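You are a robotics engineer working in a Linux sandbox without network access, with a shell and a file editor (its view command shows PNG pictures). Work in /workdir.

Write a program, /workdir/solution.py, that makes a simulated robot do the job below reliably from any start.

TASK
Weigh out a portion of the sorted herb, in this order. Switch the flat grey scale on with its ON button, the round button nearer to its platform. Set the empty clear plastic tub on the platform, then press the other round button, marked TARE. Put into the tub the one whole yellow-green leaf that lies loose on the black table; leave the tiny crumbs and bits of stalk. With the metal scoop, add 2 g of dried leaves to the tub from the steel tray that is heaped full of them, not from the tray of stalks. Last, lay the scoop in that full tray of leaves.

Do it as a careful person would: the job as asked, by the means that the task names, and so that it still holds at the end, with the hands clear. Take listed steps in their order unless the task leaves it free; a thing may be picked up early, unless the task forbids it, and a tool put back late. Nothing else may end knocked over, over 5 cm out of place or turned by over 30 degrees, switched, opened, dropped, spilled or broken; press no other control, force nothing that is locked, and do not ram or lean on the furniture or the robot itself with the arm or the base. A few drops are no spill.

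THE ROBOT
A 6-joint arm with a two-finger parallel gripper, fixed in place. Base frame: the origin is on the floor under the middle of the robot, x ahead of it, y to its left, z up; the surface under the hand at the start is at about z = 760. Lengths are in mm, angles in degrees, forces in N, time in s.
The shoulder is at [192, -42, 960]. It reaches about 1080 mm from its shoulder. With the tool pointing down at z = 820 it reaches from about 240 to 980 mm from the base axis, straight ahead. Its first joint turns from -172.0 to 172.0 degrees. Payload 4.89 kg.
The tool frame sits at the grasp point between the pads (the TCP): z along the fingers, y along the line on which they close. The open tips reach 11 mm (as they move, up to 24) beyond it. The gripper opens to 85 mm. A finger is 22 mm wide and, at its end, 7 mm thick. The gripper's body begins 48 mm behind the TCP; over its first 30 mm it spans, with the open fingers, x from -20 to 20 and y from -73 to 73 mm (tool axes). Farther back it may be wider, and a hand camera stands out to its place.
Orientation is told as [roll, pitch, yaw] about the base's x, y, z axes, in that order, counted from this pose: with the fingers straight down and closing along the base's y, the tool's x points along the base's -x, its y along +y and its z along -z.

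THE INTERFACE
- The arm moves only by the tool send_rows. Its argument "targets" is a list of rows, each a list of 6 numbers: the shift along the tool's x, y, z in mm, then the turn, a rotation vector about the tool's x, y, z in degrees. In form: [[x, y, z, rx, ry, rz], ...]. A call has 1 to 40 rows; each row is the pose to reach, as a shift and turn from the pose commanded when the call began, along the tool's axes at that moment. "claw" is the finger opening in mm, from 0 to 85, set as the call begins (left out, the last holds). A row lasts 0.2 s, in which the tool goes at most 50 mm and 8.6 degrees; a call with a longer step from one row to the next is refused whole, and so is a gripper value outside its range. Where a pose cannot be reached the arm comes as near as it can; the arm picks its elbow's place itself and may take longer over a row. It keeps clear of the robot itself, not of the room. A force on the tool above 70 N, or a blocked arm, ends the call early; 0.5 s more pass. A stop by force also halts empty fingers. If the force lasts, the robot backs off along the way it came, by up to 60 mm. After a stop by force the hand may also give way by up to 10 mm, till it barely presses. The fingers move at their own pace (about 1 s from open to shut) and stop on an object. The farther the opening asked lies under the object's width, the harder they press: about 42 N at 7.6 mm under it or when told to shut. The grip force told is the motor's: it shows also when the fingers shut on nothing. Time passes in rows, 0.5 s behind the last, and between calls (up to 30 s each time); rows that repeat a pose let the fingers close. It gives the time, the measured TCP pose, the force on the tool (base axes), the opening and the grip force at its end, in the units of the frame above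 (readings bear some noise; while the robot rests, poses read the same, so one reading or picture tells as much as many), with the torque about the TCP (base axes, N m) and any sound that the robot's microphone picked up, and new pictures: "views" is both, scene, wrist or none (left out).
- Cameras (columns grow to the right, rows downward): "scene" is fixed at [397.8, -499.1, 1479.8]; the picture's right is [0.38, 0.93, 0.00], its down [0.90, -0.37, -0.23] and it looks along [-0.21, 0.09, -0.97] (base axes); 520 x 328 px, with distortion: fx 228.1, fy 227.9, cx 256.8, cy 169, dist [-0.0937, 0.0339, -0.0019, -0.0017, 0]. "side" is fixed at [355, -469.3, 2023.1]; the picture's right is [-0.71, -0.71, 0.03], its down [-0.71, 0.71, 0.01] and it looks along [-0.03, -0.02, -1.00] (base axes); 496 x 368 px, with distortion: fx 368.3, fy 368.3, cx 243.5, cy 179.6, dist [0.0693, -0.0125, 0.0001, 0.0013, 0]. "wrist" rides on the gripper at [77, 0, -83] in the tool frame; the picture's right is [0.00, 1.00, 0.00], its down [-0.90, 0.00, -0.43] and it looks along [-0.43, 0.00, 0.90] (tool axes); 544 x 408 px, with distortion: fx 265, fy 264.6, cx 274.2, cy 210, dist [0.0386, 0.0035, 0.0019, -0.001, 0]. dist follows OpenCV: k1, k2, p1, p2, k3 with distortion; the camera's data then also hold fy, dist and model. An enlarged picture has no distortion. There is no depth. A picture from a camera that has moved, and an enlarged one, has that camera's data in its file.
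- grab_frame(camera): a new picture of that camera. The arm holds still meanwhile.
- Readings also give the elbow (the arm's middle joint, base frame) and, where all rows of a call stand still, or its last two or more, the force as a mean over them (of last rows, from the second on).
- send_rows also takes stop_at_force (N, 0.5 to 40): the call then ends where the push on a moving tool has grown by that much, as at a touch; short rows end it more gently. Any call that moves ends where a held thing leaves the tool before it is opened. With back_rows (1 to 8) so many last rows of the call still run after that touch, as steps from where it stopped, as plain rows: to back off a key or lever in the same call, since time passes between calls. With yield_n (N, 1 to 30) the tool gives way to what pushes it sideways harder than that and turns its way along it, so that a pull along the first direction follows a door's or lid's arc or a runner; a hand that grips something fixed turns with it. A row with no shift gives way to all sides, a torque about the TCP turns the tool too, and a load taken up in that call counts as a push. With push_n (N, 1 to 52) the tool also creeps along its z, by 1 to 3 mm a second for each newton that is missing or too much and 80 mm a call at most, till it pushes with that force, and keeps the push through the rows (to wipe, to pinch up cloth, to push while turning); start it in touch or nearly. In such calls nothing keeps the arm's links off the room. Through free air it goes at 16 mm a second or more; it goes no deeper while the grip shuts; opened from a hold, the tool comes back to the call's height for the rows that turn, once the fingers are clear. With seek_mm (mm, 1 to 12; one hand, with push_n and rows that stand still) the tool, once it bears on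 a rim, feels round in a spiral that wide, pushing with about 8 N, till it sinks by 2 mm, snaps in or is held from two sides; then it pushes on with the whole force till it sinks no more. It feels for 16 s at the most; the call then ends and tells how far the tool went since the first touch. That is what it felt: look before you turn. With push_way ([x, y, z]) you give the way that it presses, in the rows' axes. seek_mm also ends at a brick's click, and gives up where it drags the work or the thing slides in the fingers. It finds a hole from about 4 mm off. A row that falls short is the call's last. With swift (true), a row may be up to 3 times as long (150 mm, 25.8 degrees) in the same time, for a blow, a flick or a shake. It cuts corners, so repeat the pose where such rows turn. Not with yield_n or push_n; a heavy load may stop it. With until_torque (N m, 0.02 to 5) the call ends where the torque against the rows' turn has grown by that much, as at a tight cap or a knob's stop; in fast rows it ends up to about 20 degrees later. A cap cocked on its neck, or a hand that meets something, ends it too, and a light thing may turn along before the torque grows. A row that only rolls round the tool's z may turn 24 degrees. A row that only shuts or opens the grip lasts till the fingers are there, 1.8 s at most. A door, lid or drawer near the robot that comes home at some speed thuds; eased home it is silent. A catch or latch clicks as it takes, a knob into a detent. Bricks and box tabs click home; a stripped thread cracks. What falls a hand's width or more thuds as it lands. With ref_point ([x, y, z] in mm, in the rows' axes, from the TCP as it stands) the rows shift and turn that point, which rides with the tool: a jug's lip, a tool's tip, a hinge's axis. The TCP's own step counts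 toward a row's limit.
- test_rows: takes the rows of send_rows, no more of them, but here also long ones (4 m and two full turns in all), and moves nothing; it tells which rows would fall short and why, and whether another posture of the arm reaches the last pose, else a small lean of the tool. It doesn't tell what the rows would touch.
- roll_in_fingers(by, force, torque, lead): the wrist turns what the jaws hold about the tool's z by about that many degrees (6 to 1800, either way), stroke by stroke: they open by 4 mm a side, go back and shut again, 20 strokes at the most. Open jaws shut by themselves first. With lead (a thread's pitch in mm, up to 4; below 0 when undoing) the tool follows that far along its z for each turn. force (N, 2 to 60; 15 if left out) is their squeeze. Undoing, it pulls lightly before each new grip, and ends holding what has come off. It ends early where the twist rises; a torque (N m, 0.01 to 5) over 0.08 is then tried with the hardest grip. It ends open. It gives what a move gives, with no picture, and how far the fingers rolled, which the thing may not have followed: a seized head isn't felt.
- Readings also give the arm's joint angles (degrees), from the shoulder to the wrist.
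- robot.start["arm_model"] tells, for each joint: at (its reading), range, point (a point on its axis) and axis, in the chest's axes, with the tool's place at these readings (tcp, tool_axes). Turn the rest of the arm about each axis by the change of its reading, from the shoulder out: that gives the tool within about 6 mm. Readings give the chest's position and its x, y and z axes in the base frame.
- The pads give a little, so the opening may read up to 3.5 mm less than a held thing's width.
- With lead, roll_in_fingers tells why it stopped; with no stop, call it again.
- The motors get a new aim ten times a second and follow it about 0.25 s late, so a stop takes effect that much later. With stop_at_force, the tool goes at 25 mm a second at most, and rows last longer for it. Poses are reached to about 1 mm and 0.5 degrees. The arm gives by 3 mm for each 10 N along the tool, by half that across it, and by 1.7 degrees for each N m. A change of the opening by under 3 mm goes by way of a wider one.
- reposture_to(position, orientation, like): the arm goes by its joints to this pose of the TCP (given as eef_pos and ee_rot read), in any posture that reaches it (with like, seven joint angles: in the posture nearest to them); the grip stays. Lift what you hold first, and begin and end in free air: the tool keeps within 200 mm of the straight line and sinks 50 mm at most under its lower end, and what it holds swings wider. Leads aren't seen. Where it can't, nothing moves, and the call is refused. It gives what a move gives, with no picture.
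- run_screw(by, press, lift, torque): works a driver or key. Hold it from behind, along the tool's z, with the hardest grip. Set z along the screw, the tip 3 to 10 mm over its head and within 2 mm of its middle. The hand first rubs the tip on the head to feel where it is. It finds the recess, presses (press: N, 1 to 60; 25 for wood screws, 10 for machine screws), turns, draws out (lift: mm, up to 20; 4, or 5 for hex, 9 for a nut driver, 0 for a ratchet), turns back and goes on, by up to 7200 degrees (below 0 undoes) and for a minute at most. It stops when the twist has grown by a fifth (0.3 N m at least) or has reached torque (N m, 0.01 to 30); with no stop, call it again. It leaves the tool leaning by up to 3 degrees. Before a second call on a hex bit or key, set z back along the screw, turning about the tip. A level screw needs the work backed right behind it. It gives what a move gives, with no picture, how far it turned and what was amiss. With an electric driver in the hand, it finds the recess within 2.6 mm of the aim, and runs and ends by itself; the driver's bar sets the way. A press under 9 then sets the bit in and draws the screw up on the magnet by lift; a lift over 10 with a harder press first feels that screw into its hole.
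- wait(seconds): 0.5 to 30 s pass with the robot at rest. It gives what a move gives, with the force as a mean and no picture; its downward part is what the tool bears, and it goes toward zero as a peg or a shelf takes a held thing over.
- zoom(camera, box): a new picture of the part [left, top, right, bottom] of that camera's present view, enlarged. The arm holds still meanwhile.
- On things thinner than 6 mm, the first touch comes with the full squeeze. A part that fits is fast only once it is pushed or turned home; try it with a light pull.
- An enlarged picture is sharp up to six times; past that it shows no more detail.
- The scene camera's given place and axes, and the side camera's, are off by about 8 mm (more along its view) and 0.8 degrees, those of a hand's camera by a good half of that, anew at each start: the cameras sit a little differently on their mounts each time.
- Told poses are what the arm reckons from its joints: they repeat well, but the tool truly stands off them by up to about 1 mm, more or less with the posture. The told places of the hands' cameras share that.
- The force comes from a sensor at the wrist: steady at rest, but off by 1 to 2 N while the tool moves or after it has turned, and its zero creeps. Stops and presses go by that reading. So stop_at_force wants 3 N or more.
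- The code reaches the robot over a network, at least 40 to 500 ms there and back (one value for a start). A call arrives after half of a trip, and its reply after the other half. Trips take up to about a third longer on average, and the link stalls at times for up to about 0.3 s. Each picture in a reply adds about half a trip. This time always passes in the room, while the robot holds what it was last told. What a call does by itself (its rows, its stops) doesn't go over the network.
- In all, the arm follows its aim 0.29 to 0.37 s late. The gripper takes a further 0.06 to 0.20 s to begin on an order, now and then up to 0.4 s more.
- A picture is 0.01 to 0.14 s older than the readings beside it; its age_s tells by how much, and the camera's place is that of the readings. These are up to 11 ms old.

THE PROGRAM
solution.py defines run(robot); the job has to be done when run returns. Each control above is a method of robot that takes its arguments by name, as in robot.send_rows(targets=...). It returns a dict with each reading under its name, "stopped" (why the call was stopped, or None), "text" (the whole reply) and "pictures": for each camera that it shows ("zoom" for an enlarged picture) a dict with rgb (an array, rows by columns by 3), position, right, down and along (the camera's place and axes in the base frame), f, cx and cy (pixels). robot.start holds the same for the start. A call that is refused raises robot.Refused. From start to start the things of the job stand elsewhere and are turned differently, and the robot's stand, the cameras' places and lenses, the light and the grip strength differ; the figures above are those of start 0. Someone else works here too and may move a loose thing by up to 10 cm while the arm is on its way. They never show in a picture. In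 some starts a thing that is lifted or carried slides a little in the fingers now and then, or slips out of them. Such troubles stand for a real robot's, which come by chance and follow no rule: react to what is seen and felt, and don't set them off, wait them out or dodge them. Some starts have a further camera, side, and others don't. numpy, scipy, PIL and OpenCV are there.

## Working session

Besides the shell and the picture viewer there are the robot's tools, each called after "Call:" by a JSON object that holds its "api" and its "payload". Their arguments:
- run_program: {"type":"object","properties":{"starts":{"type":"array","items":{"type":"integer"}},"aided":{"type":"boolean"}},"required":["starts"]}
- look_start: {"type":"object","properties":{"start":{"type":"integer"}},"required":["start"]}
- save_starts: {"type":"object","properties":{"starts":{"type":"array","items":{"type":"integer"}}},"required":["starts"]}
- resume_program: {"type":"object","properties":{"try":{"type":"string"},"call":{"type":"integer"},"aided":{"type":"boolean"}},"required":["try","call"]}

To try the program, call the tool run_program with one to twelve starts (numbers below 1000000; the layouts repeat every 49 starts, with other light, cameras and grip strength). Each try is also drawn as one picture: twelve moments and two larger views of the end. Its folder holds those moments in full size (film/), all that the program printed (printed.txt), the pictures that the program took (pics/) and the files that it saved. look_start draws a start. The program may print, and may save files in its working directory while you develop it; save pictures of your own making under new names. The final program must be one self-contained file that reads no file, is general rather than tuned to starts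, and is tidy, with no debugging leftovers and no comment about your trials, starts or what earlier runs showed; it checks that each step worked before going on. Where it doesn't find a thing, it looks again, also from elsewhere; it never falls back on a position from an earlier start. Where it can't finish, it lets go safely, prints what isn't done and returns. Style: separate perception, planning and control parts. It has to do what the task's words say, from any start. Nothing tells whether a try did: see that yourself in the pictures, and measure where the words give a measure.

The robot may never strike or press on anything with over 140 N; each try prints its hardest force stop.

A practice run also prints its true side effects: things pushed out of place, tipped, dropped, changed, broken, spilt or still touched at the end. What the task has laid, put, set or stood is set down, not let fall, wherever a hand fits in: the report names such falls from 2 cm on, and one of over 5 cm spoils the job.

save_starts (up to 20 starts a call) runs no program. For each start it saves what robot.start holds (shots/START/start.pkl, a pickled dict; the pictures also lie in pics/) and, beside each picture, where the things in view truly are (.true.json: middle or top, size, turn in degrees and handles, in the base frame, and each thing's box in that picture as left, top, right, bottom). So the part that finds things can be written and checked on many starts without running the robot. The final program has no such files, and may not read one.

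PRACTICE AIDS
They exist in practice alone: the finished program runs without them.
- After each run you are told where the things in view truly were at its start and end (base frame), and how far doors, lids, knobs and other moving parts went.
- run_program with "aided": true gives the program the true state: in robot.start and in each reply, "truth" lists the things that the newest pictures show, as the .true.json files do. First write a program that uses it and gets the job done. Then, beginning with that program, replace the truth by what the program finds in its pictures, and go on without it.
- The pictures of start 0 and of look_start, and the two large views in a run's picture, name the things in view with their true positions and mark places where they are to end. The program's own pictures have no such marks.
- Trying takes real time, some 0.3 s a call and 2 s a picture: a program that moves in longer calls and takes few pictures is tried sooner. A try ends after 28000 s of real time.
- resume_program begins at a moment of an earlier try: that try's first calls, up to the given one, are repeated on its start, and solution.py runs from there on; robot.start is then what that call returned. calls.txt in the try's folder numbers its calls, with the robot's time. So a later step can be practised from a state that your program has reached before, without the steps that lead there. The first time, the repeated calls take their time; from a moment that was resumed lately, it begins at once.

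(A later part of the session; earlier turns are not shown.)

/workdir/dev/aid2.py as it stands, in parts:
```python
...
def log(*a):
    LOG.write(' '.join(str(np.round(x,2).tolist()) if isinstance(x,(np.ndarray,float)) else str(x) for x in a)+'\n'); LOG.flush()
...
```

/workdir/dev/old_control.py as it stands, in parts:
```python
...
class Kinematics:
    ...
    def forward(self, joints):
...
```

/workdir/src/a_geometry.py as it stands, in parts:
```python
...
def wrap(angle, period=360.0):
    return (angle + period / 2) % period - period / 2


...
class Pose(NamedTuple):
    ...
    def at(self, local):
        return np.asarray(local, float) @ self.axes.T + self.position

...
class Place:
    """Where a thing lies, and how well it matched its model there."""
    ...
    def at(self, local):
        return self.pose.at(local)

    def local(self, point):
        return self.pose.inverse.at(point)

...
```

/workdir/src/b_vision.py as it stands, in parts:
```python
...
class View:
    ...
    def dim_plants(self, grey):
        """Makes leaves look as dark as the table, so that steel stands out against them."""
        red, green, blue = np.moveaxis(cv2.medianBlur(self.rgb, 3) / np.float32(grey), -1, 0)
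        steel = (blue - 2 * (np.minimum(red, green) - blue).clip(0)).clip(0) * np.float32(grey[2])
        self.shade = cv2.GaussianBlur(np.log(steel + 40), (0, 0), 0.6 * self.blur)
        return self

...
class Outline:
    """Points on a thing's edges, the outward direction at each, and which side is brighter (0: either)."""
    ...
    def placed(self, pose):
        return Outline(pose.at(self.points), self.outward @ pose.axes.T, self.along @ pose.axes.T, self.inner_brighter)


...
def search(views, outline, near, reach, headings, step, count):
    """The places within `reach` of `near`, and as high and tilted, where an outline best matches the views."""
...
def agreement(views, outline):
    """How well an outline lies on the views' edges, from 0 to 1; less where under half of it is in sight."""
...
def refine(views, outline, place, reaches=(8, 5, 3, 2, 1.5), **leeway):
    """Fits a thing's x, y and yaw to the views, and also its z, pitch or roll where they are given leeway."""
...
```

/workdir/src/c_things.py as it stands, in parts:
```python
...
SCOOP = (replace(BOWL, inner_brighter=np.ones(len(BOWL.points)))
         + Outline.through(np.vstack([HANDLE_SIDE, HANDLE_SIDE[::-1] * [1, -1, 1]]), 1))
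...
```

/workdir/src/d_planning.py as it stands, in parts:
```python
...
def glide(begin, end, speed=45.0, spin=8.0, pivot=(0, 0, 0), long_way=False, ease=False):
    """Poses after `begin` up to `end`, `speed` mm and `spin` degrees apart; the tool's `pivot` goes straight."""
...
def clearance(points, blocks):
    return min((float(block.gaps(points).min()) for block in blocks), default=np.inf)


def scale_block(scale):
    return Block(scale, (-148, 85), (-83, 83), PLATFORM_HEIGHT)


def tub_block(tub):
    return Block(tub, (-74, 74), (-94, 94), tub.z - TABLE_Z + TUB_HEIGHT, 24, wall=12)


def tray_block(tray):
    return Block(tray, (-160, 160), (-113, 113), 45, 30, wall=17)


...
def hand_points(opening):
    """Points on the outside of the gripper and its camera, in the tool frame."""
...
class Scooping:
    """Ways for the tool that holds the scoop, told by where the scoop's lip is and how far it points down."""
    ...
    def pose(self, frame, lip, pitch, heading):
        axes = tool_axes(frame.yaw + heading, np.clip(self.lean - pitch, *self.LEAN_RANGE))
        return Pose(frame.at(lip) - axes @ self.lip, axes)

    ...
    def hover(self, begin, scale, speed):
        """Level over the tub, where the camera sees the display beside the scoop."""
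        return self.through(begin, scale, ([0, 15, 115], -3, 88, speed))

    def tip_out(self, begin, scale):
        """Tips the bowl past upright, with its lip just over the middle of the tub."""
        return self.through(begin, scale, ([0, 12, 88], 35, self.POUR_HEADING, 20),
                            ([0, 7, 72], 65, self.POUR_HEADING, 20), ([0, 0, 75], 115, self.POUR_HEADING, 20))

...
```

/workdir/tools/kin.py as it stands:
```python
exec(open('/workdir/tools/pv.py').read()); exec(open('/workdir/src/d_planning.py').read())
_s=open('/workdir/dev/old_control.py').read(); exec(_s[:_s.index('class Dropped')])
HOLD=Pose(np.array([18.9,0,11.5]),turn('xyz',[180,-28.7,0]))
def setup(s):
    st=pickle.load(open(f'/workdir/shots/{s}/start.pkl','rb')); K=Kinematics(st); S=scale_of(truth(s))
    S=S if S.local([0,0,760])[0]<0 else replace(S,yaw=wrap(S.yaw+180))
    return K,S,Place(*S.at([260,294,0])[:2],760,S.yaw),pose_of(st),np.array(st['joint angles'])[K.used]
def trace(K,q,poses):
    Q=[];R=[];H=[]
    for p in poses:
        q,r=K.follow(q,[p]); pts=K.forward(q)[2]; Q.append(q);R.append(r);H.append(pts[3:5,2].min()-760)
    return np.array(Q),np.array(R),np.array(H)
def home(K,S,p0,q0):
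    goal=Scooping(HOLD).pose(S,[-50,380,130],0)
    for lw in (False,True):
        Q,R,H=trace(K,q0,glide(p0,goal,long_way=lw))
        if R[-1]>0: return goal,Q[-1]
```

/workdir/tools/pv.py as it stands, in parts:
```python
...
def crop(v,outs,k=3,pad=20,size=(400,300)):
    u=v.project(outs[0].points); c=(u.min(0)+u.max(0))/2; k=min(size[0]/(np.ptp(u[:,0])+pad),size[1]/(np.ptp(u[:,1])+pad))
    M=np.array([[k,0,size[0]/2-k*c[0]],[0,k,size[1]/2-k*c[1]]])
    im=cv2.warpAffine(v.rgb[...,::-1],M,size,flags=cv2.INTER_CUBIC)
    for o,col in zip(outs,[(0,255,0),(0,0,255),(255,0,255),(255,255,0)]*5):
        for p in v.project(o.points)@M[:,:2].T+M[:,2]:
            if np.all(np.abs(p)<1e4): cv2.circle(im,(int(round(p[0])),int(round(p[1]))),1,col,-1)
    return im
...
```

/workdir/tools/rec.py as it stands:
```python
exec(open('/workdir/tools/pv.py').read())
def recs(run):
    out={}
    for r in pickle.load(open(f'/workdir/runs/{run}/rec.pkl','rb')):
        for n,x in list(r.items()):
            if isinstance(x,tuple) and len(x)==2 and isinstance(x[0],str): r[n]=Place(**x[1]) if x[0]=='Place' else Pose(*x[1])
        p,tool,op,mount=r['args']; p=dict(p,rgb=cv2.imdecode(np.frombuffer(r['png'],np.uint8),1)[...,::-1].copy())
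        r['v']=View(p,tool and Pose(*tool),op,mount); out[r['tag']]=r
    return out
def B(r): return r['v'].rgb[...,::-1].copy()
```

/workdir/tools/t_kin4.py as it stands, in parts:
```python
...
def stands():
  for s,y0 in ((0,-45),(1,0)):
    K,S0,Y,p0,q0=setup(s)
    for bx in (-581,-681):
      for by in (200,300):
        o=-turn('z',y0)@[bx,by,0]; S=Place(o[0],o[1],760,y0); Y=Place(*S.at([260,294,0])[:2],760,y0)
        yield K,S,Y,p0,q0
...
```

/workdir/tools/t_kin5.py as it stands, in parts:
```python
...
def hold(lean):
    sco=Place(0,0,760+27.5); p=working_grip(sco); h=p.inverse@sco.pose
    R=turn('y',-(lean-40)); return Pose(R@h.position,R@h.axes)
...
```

View /workdir/view/a.png

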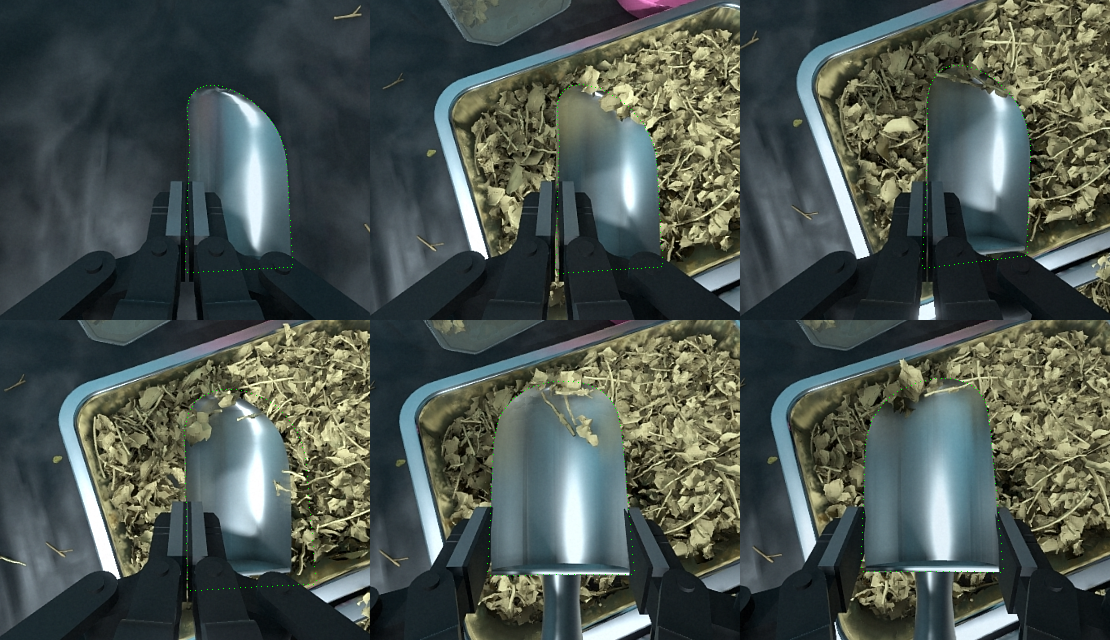

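```bash
cd /workdir && cat tools/t_fall.py | head -30; python3 - <<'EOF'
exec(open('/workdir/tools/rec.py').read())
ims=[]
for run,n in (('033_start9',0),('033_start1',-4),('034_start1',0)):
    R=recs(run); ks=[k for k in R if k.startswith('fallen') and k.endswith('_0')]; print(run,[(k,R[k]['found'] and round(R[k]['found'].score,2)) for k in ks])
    k=ks[n] if run!='033_start1' else [k for k in ks if int(k[6:-2])>15][0]
    ims.append(np.hstack([cv2.resize(B(R[k[:-1]+str(i)]),(480,360),interpolation=cv2.INTER_AREA) for i in range(3)]))
cv2.imwrite('/workdir/view/a.png',np.vstack(ims))
EOF
```

```text
exec(open('/workdir/tools/rec.py').read())
CASES={'021_start22':((774,-18,804),-109),'022_start0':((582,-586,799),-146),'022_start3':((587,-547,808),-157),'022_start7':((854,-15,804),-115),'022_start19':((794,-14,805),-106),'022_start35':((854,-73,806),-111),'022_start1':((788,-61,805),-124),'022_start17':((561,-647,802),-159),'022_start12':((746,-23,805),-120)}
def case(run):
    R=recs(run); F=[r for t,r in R.items() if t.startswith('fallen')]
    F=[r for r in F if r['tag'].startswith('fallen_')] or F
    return F[:3]
if __name__=='__main__':
    rows=[]
    for run,(m,yaw) in list(CASES.items())[:6]:
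        F=case(run); row=[]
        for r in F:
            v=r['v']; v.dim_plants(r['grey']); c=v.project(np.array(m,float)).astype(int)
            a=cv2.getRectSubPix(B(r),(130,130),tuple(map(float,c))); s=cv2.getRectSubPix(v.shade,(130,130),tuple(map(float,c)))
            s=cv2.cvtColor(np.clip((s-np.log(40))*150,0,255).astype(np.uint8),cv2.COLOR_GRAY2BGR); row+=[a,s]
        rows.append(np.hstack(row))
    cv2.imwrite('/workdir/view/a.png',cv2.resize(np.vstack(rows),None,fx=1.6,fy=1.6))
033_start9 [('fallen9_0', None), ('fallen12_0', 0.39)]
033_start1 [('fallen0_0', 0.68), ('fallen3_0', 0.53), ('fallen6_0', 0.52), ('fallen9_0', 0.57), ('fallen21_0', 0.36), ('fallen24_0', 0.39), ('fallen27_0', None), ('fallen30_0', 0.39)]
034_start1 []Traceback (most recent call last):
  File "<stdin>", line 5, in <module>
IndexError: list index out of range
```

View /workdir/view/a.png

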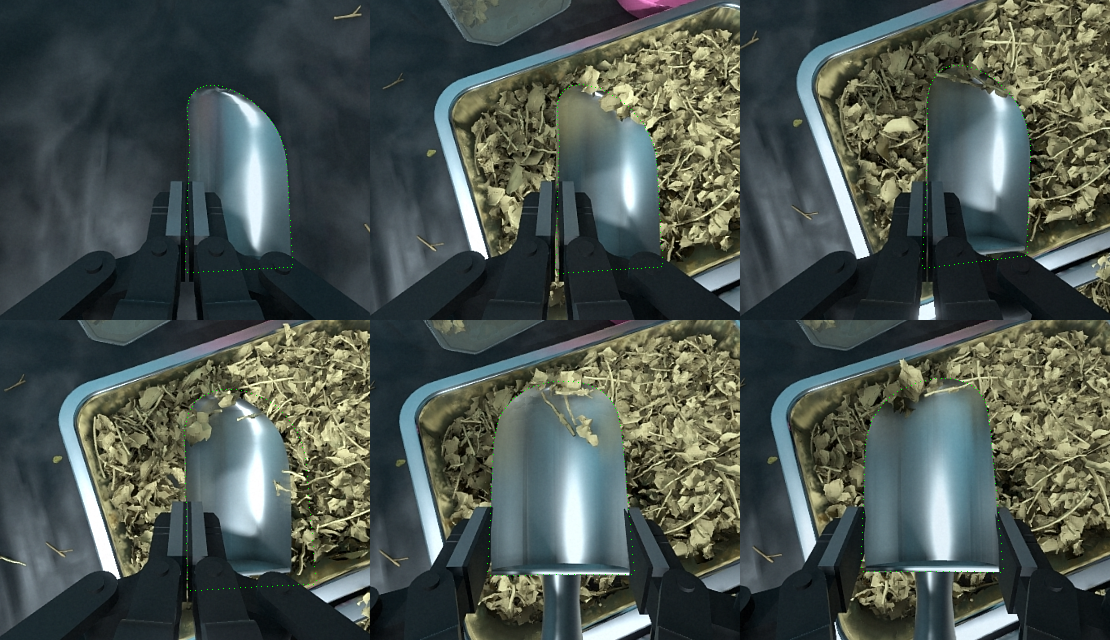

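```bash
cd /workdir && python3 - <<'EOF'
exec(open('/workdir/tools/rec.py').read())
ims=[]
for run,k in (('033_start9','fallen9_'),('033_start1','fallen21_'),('033_start1','fallen27_')):
    R=recs(run); ims.append(np.hstack([cv2.resize(B(R[k+str(i)]),(520,390),interpolation=cv2.INTER_AREA) for i in range(3)])); print(R[k+'0']['v'].size,R[k+'0']['near'])
cv2.imwrite('/workdir/view/a.png',np.vstack(ims))
for run in glob.glob('/workdir/runs/025_*'):
    run=run.split('/')[-1]
    try: R=recs(run)
    except Exception: continue
    print(run,[(k[6:-2],R[k]['found'] and round(R[k]['found'].score,2)) for k in R if k.startswith('fallen') and k.endswith('_0')])
EOF
```

```text
[544 410] Place(x=np.float64(214.9929708518539), y=np.float64(-695.7119432174073), z=np.float64(886.8177835834063), yaw=np.float64(45.836931721082976), pitch=np.float64(-2.905780953742223), roll=np.float64(31.530687897268237), score=0.0)
[544 410] Place(x=np.float64(600.1054756547692), y=np.float64(-315.9965152756791), z=np.float64(932.7642187719406), yaw=np.float64(102.04285012104903), pitch=np.float64(66.4076835220137), roll=np.float64(37.08258633461806), score=0.0)
[544 410] Place(x=735.5017407538585, y=-219.56036350567086, z=819.0525116447009, yaw=270.5439637749067, pitch=6.895864291215881, roll=197.0764921108342, score=0.3862995287077626)
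025_start7 [('0', 0.54), ('3', 0.55), ('6', 0.53), ('12', 0.63), ('15', 0.62), ('18', 0.59), ('21', 0.69), ('26', 0.4), ('29', 0.44)]
025_start0 [('2', 0.45), ('5', 0.49), ('8', 0.4), ('11', 0.44), ('14', 0.49), ('17', 0.42), ('20', 0.47), ('23', 0.43), ('26', 0.49), ('29', 0.44), ('32', 0.49), ('35', 0.44), ('38', 0.48), ('41', 0.4), ('44', 0.4), ('47', 0.44), ('50', 0.44), ('53', 0.43), ('56', 0.38), ('59', 0.43), ('62', 0.44), ('65', 0.44), ('68', 0.42), ('71', 0.41), ('74', 0.39), ('77', 0.41), ('80', 0.4), ('83', 0.41), ('86', 0.42), ('89', 0.41), ('92', 0.4), ('95', 0.4), ('98', 0.43), ('101', 0.41), ('104', 0.4), ('107', 0.72)]
025_start3 [('3', 0.58), ('6', 0.56), ('9', 0.52), ('16', 0.39), ('19', 0.48), ('22', 0.41), ('25', 0.4), ('28', 0.41), ('31', 0.42), ('34', 0.41), ('37', 0.42), ('40', 0.41), ('43', 0.41)]
025_start35 [('3', 0.54), ('6', 0.51)]
```

View /workdir/view/a.png

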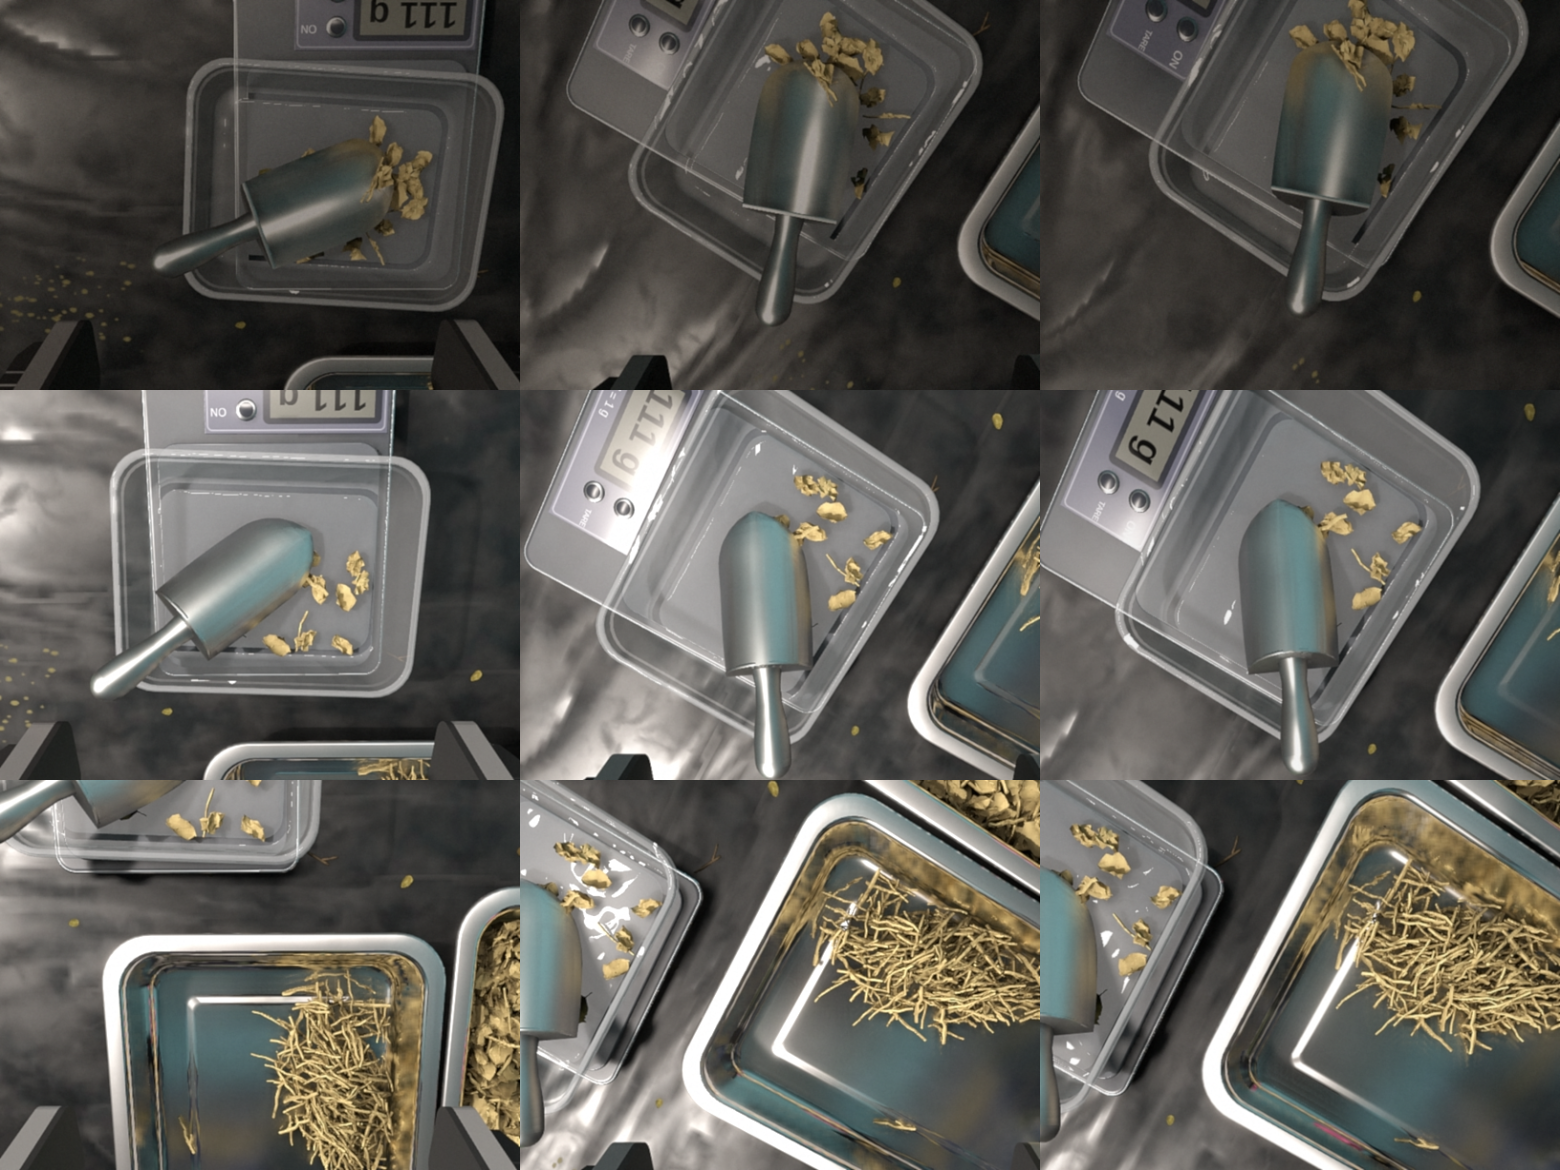

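```bash
cd /workdir && cat > tools/t_fall2.py <<'EOF'
exec(open('/workdir/tools/rec.py').read())
from multiprocessing import Pool
cv2.setNumThreads(1)
CASES=[('033_start9',9),('033_start1',21),('025_start0',2),('025_start0',20),('025_start3',16),('025_start7',26),('025_start7',29),('025_start35',3),
       ('033_start1',0),('033_start1',3),('025_start7',0),('025_start3',3),('025_start7',12),('033_start9',12),('033_start1',27),('033_start1',30)]
def load(c):
    R=recs(c[0]); F=[R[f'fallen{c[1]}_{i}'] for i in range(3) if f'fallen{c[1]}_{i}' in R]
    return [r['v'].dim_plants(r['grey']) for r in F],F[0]['near'],F[0]['grey']
FREE=replace(SCOOP,inner_brighter=0*SCOOP.inner_brighter)
P=SCOOP.points
PARTS=[(P[:,0]>1)&(P[:,0]<70)&(P[:,1]>0),(P[:,0]>1)&(P[:,0]<70)&(P[:,1]<0),P[:,0]>=70,np.abs(P[:,0])<=1,(P[:,0]<-1)&(P[:,1]>0),(P[:,0]<-1)&(P[:,1]<=0)]
def sub(o,m): return Outline(*(a[m] for a in vars(o).values()))
def parts(vs,p,o=FREE): return np.array([agreement(vs,sub(o,m).placed(p.pose)) for m in PARTS])
def cands(c):
    vs,near,_=load(c); t=time.time(); out=[]
    for o in (SCOOP,FREE):
        rough=[p for pitch,hs in ((3,(8,28,48,68)),(22,(45,62,80)),(-15,(30,50))) for h in hs for p in search(vs,o,Place(near.x,near.y,760+h,pitch=pitch),150,range(0,360,6),3,2)]
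        out+=[refine(vs,o,replace(p,roll=r),z=12,pitch=12,roll=15) for p in rough for r in (0,180)]
    out=[(p,parts(vs,p),agreement(vs,FREE.placed(p.pose)),agreement(vs,SCOOP.placed(p.pose))) for p in out]
    return out,time.time()-t
if __name__=='__main__':
    with Pool(8) as pool: res=pool.map(cands,CASES)
    pickle.dump([[(vars(p),a,b,c) for p,a,b,c in r[0]] for r in res],open('/workdir/tools/fall2.pkl','wb')); ims=[]
    for c,(out,t) in zip(CASES,res):
        out.sort(key=lambda e:-np.exp(np.log(e[1]+.05).mean())); best=out[0]; other=next((e for e in out if np.linalg.norm(e[0].at([20,0,0])-best[0].at([20,0,0]))>25 or abs(wrap(e[0].yaw-best[0].yaw))>25),best)
        print(c,'%.0fs'%t,*['| z%.0f p%.0f r%.0f g%.2f f%.2f s%.2f %s'%(e[0].z-760,e[0].pitch,wrap(e[0].roll),np.exp(np.log(e[1]+.05).mean())-.05,e[2],e[3],(e[1]*100).round().astype(int)) for e in (best,other)])
        vs,_,_=load(c); ims.append(crop(vs[1],[SCOOP.placed(best[0].pose)],pad=110,size=(330,270)))
    cv2.imwrite('/workdir/view/a.png',np.vstack([np.hstack(ims[i:i+4]) for i in range(0,16,4)]))
EOF
nproc; OMP_NUM_THREADS=1 python3 tools/t_fall2.py
```

```text
2
('033_start9', 9) 25s | z75 p18 r6 g0.53 f0.55 s0.33 [75 31 43 79 50 55] | z35 p6 r-158 g0.39 f0.39 s0.22 [26 40 25 60 53 43]
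('033_start1', 21) 24s | z52 p25 r-178 g0.61 f0.62 s0.16 [65 76 62 51 59 54] | z19 p-1 r-175 g0.39 f0.57 s0.53 [83 85 34 74 14 11]
('025_start0', 2) 25s | z39 p13 r175 g0.64 f0.67 s0.19 [78 63 69 56 63 59] | z18 p1 r1 g0.41 f0.48 s0.42 [71 77 31 72 19 19]
('025_start0', 20) 25s | z59 p0 r-0 g0.44 f0.51 s0.47 [17 44 55 64 45 57] | z13 p1 r179 g0.37 f0.46 s0.19 [70 77 37 46 13 18]
('025_start3', 16) 25s | z19 p-0 r-172 g0.38 f0.43 s0.39 [39 71 36 72 18 21] | z53 p-15 r-17 g0.36 f0.38 s0.17 [27 28 32 78 30 39]
('025_start7', 26) 25s | z52 p-7 r6 g0.64 f0.64 s0.46 [51 58 68 75 65 67] | z12 p5 r-4 g0.37 f0.44 s0.36 [63 66 35 53 13 24]
('025_start7', 29) 25s | z62 p19 r-10 g0.39 f0.50 s0.44 [55 64 30 86 18 19] | z42 p-6 r171 g0.36 f0.46 s0.34 [72 67 48 45 15 10]
('025_start35', 3) 24s | z50 p-13 r-13 g0.57 f0.63 s0.54 [63 72 71 74 34 39] | z86 p19 r-14 g0.46 f0.50 s0.33 [52 50 60 44 42 35]
('033_start1', 0) 25s | z26 p-2 r-16 g0.68 f0.69 s0.68 [76 76 90 75 45 54] | z52 p0 r-2 g0.47 f0.48 s0.24 [61 53 35 52 48 39]
('033_start1', 3) 25s | z55 p19 r-8 g0.56 f0.57 s0.51 [61 73 26 88 65 42] | z26 p17 r-164 g0.38 f0.37 s0.30 [33 44 26 49 41 37]
('025_start7', 0) 25s | z58 p19 r7 g0.57 f0.59 s0.52 [77 66 39 77 36 63] | z36 p-5 r-177 g0.38 f0.40 s0.31 [51 49 39 23 52 26]
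('025_start3', 3) 25s | z57 p9 r-10 g0.62 f0.63 s0.58 [80 69 35 86 57 61] | z73 p21 r-177 g0.40 f0.41 s0.31 [45 44 45 22 47 44]
('025_start7', 12) 25s | z59 p10 r-7 g0.66 f0.67 s0.63 [82 74 53 78 51 63] | z38 p-15 r-172 g0.46 f0.49 s0.43 [73 69 42 33 42 34]
('033_start9', 12) 25s | z53 p4 r8 g0.33 f0.43 s0.38 [66 13 38  9 57 62] | z40 p-1 r-7 g0.33 f0.38 s0.35 [18 73 23 20 31 58]
('033_start1', 27) 22s | z-2 p3 r-5 g0.40 f0.42 s0.22 [70 34 37 30 44 37] | z79 p27 r-174 g0.40 f0.42 s0.31 [37 74 28 28 31 61]
('033_start1', 30) 21s | z43 p-2 r-6 g0.42 f0.44 s0.39 [36 88 24 19 62 51] | z24 p-9 r-178 g0.38 f0.38 s0.18 [34 53 46 21 41 43]
```

View /workdir/view/a.png

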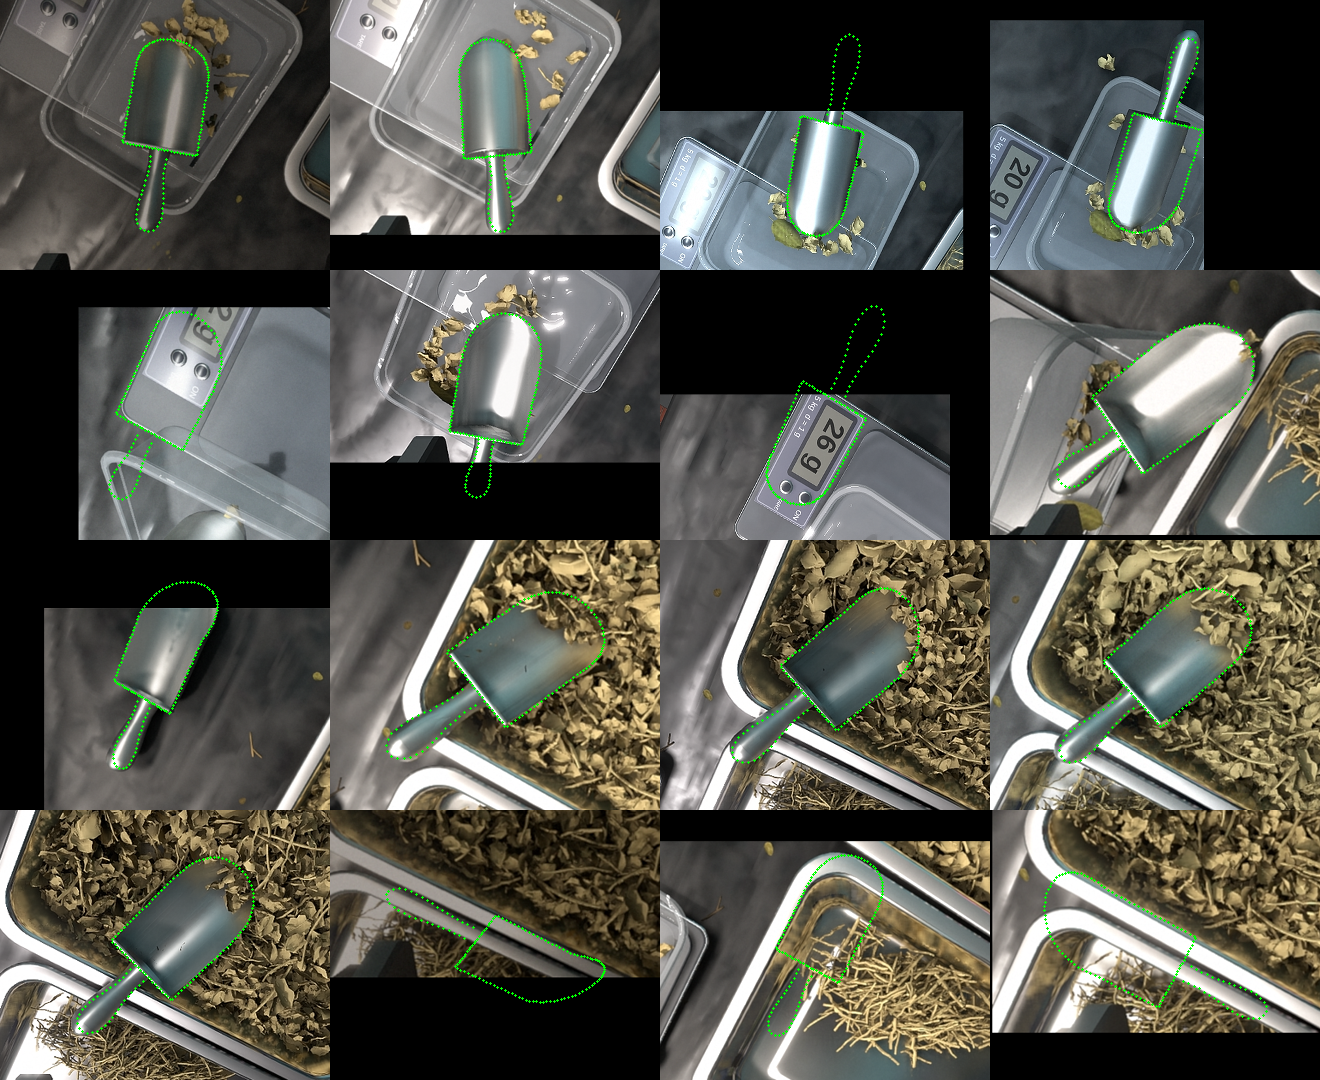

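```bash
cd /workdir && cat > tools/t_kin6.py <<'EOF'
exec(open('/workdir/tools/t_kin5.py').read().split("if __name__=='__main__':\n  for lean in (40,52")[0])
sc=Scooping(hold(40))
for hd in (80,97,110,125,140,160,180):
    Scooping.POUR_HEADING=hd; out=[]
    for K,S,Y,p0,q0 in stands():
        g=sc.pose(S,[-50,380,60],0,90); q=trace(K,q0,glide(p0,g))[0][-1]; T=Place(S.x,S.y,781,S.yaw)
        P=sc.hover(g,S,35); q=trace(K,q,P)[0][-1]; P=sc.tip_out(P[-1],S); Q,R,H=trace(K,q,P)
        bl=[scale_block(S),tray_block(Y),tub_block(T),tray_block(Place(*S.at([285,64,0])[:2],760,S.yaw))]
        out.append('%.0f/%.0f/%.0f'%(Q[-1][3],Q[:,4].max(),H.min()))
    print(hd,*out[:4],'hand %.0f'%min(clearance(p.at(hand_points(58)),bl) for p in P))
print(K.limits.tolist())
for s in (26,7,35,0,9,1):
    K,S,Y,p0,q0=setup(s); print(s,S.local([0,0,760]).round(),end=' ')
EOF
python3 tools/t_kin6.py
```

```text
80 143/162/232 175/160/185 128/162/239 157/161/197 hand 40
97 202/155/161 215/146/147 188/156/165 200/149/151 hand 40
110 226/141/144 231/130/139 213/144/145 217/135/141 hand 39
125 242/121/137 242/108/136 229/125/138 229/115/137 hand 36
140 252/95/136 247/90/136 238/103/136 235/92/136 hand 39
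160 252/91/137 241/92/139 241/91/136 234/92/137 hand 39
180 230/93/152 212/95/160 229/93/142 92/94/146 hand 38
[[-170.0, 170.0], [-95.0, 112.0], [2.0, 164.0], [-66.0, 273.0], [-170.0, 170.0], [-175.0, 175.0]]
26 [-631.  200.    0.] 7 [-681.  250.    0.] 35 [-681.  300.    0.] 0 [-631.  250.    0.] 9 [-631.  250.    0.] 1 [-581.  300.    0.] 
```

```bash
cd /workdir && cat > tools/t_kin7.py <<'EOF'
exec(open('/workdir/tools/t_kin5.py').read().split("if __name__=='__main__':\n  for lean in (40,52")[0])
def gap(K,q,S,pose,c,r,h):
    pts=K.forward(q)[2]; L=np.vstack([np.linspace(a,b,6) for a,b in zip(pts[2:],list(pts[3:])+[pose.at([0,0,-150])])])
    P=S.local(L); return np.hypot(np.maximum(np.hypot(P[:,0]-c[0],P[:,1]-c[1])-r,0),np.maximum(P[:,2]-h,0)).min()-60
for lean in (40,25):
 sc=Scooping(hold(lean))
 for hd in (97,105,112,120,130):
    Scooping.POUR_HEADING=hd; out=[]
    for K,S,Y,p0,q0 in stands():
        g=sc.pose(S,[-50,380,60],0,90); q=trace(K,q0,glide(p0,g))[0][-1]
        P=sc.hover(g,S,35); q=trace(K,q,P)[0][-1]; P=sc.tip_out(P[-1],S); Q,R,H=trace(K,q,P)
        out.append([min(gap(K,a,S,b,*o) for a,b in zip(Q,P)) for o in (((144,-415),60,105),((322,-330),45,175))]+[H.min(),-Q[:,4].max(),-np.abs(np.diff(Q,axis=0)).max()])
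    print(lean,hd,np.min(out,0).round())
EOF
python3 tools/t_kin7.py
```

```text
40 97 [ 208.  266.  147. -158.  -11.]
40 105 [ 207.  262.  141. -152.  -11.]
40 112 [ 206.  260.  139. -145.  -12.]
40 120 [ 203.  255.  137. -136.  -12.]
40 130 [ 200.  250.  136. -122.  -13.]
25 97 [ 242.  285.  156. -157.  -12.]
25 105 [ 241.  283.  151. -150.  -12.]
25 112 [ 240.  281.  149. -143.  -12.]
25 120 [ 237.  278.  147. -134.  -12.]
25 130 [ 235.  276.  146. -121.  -13.]
```

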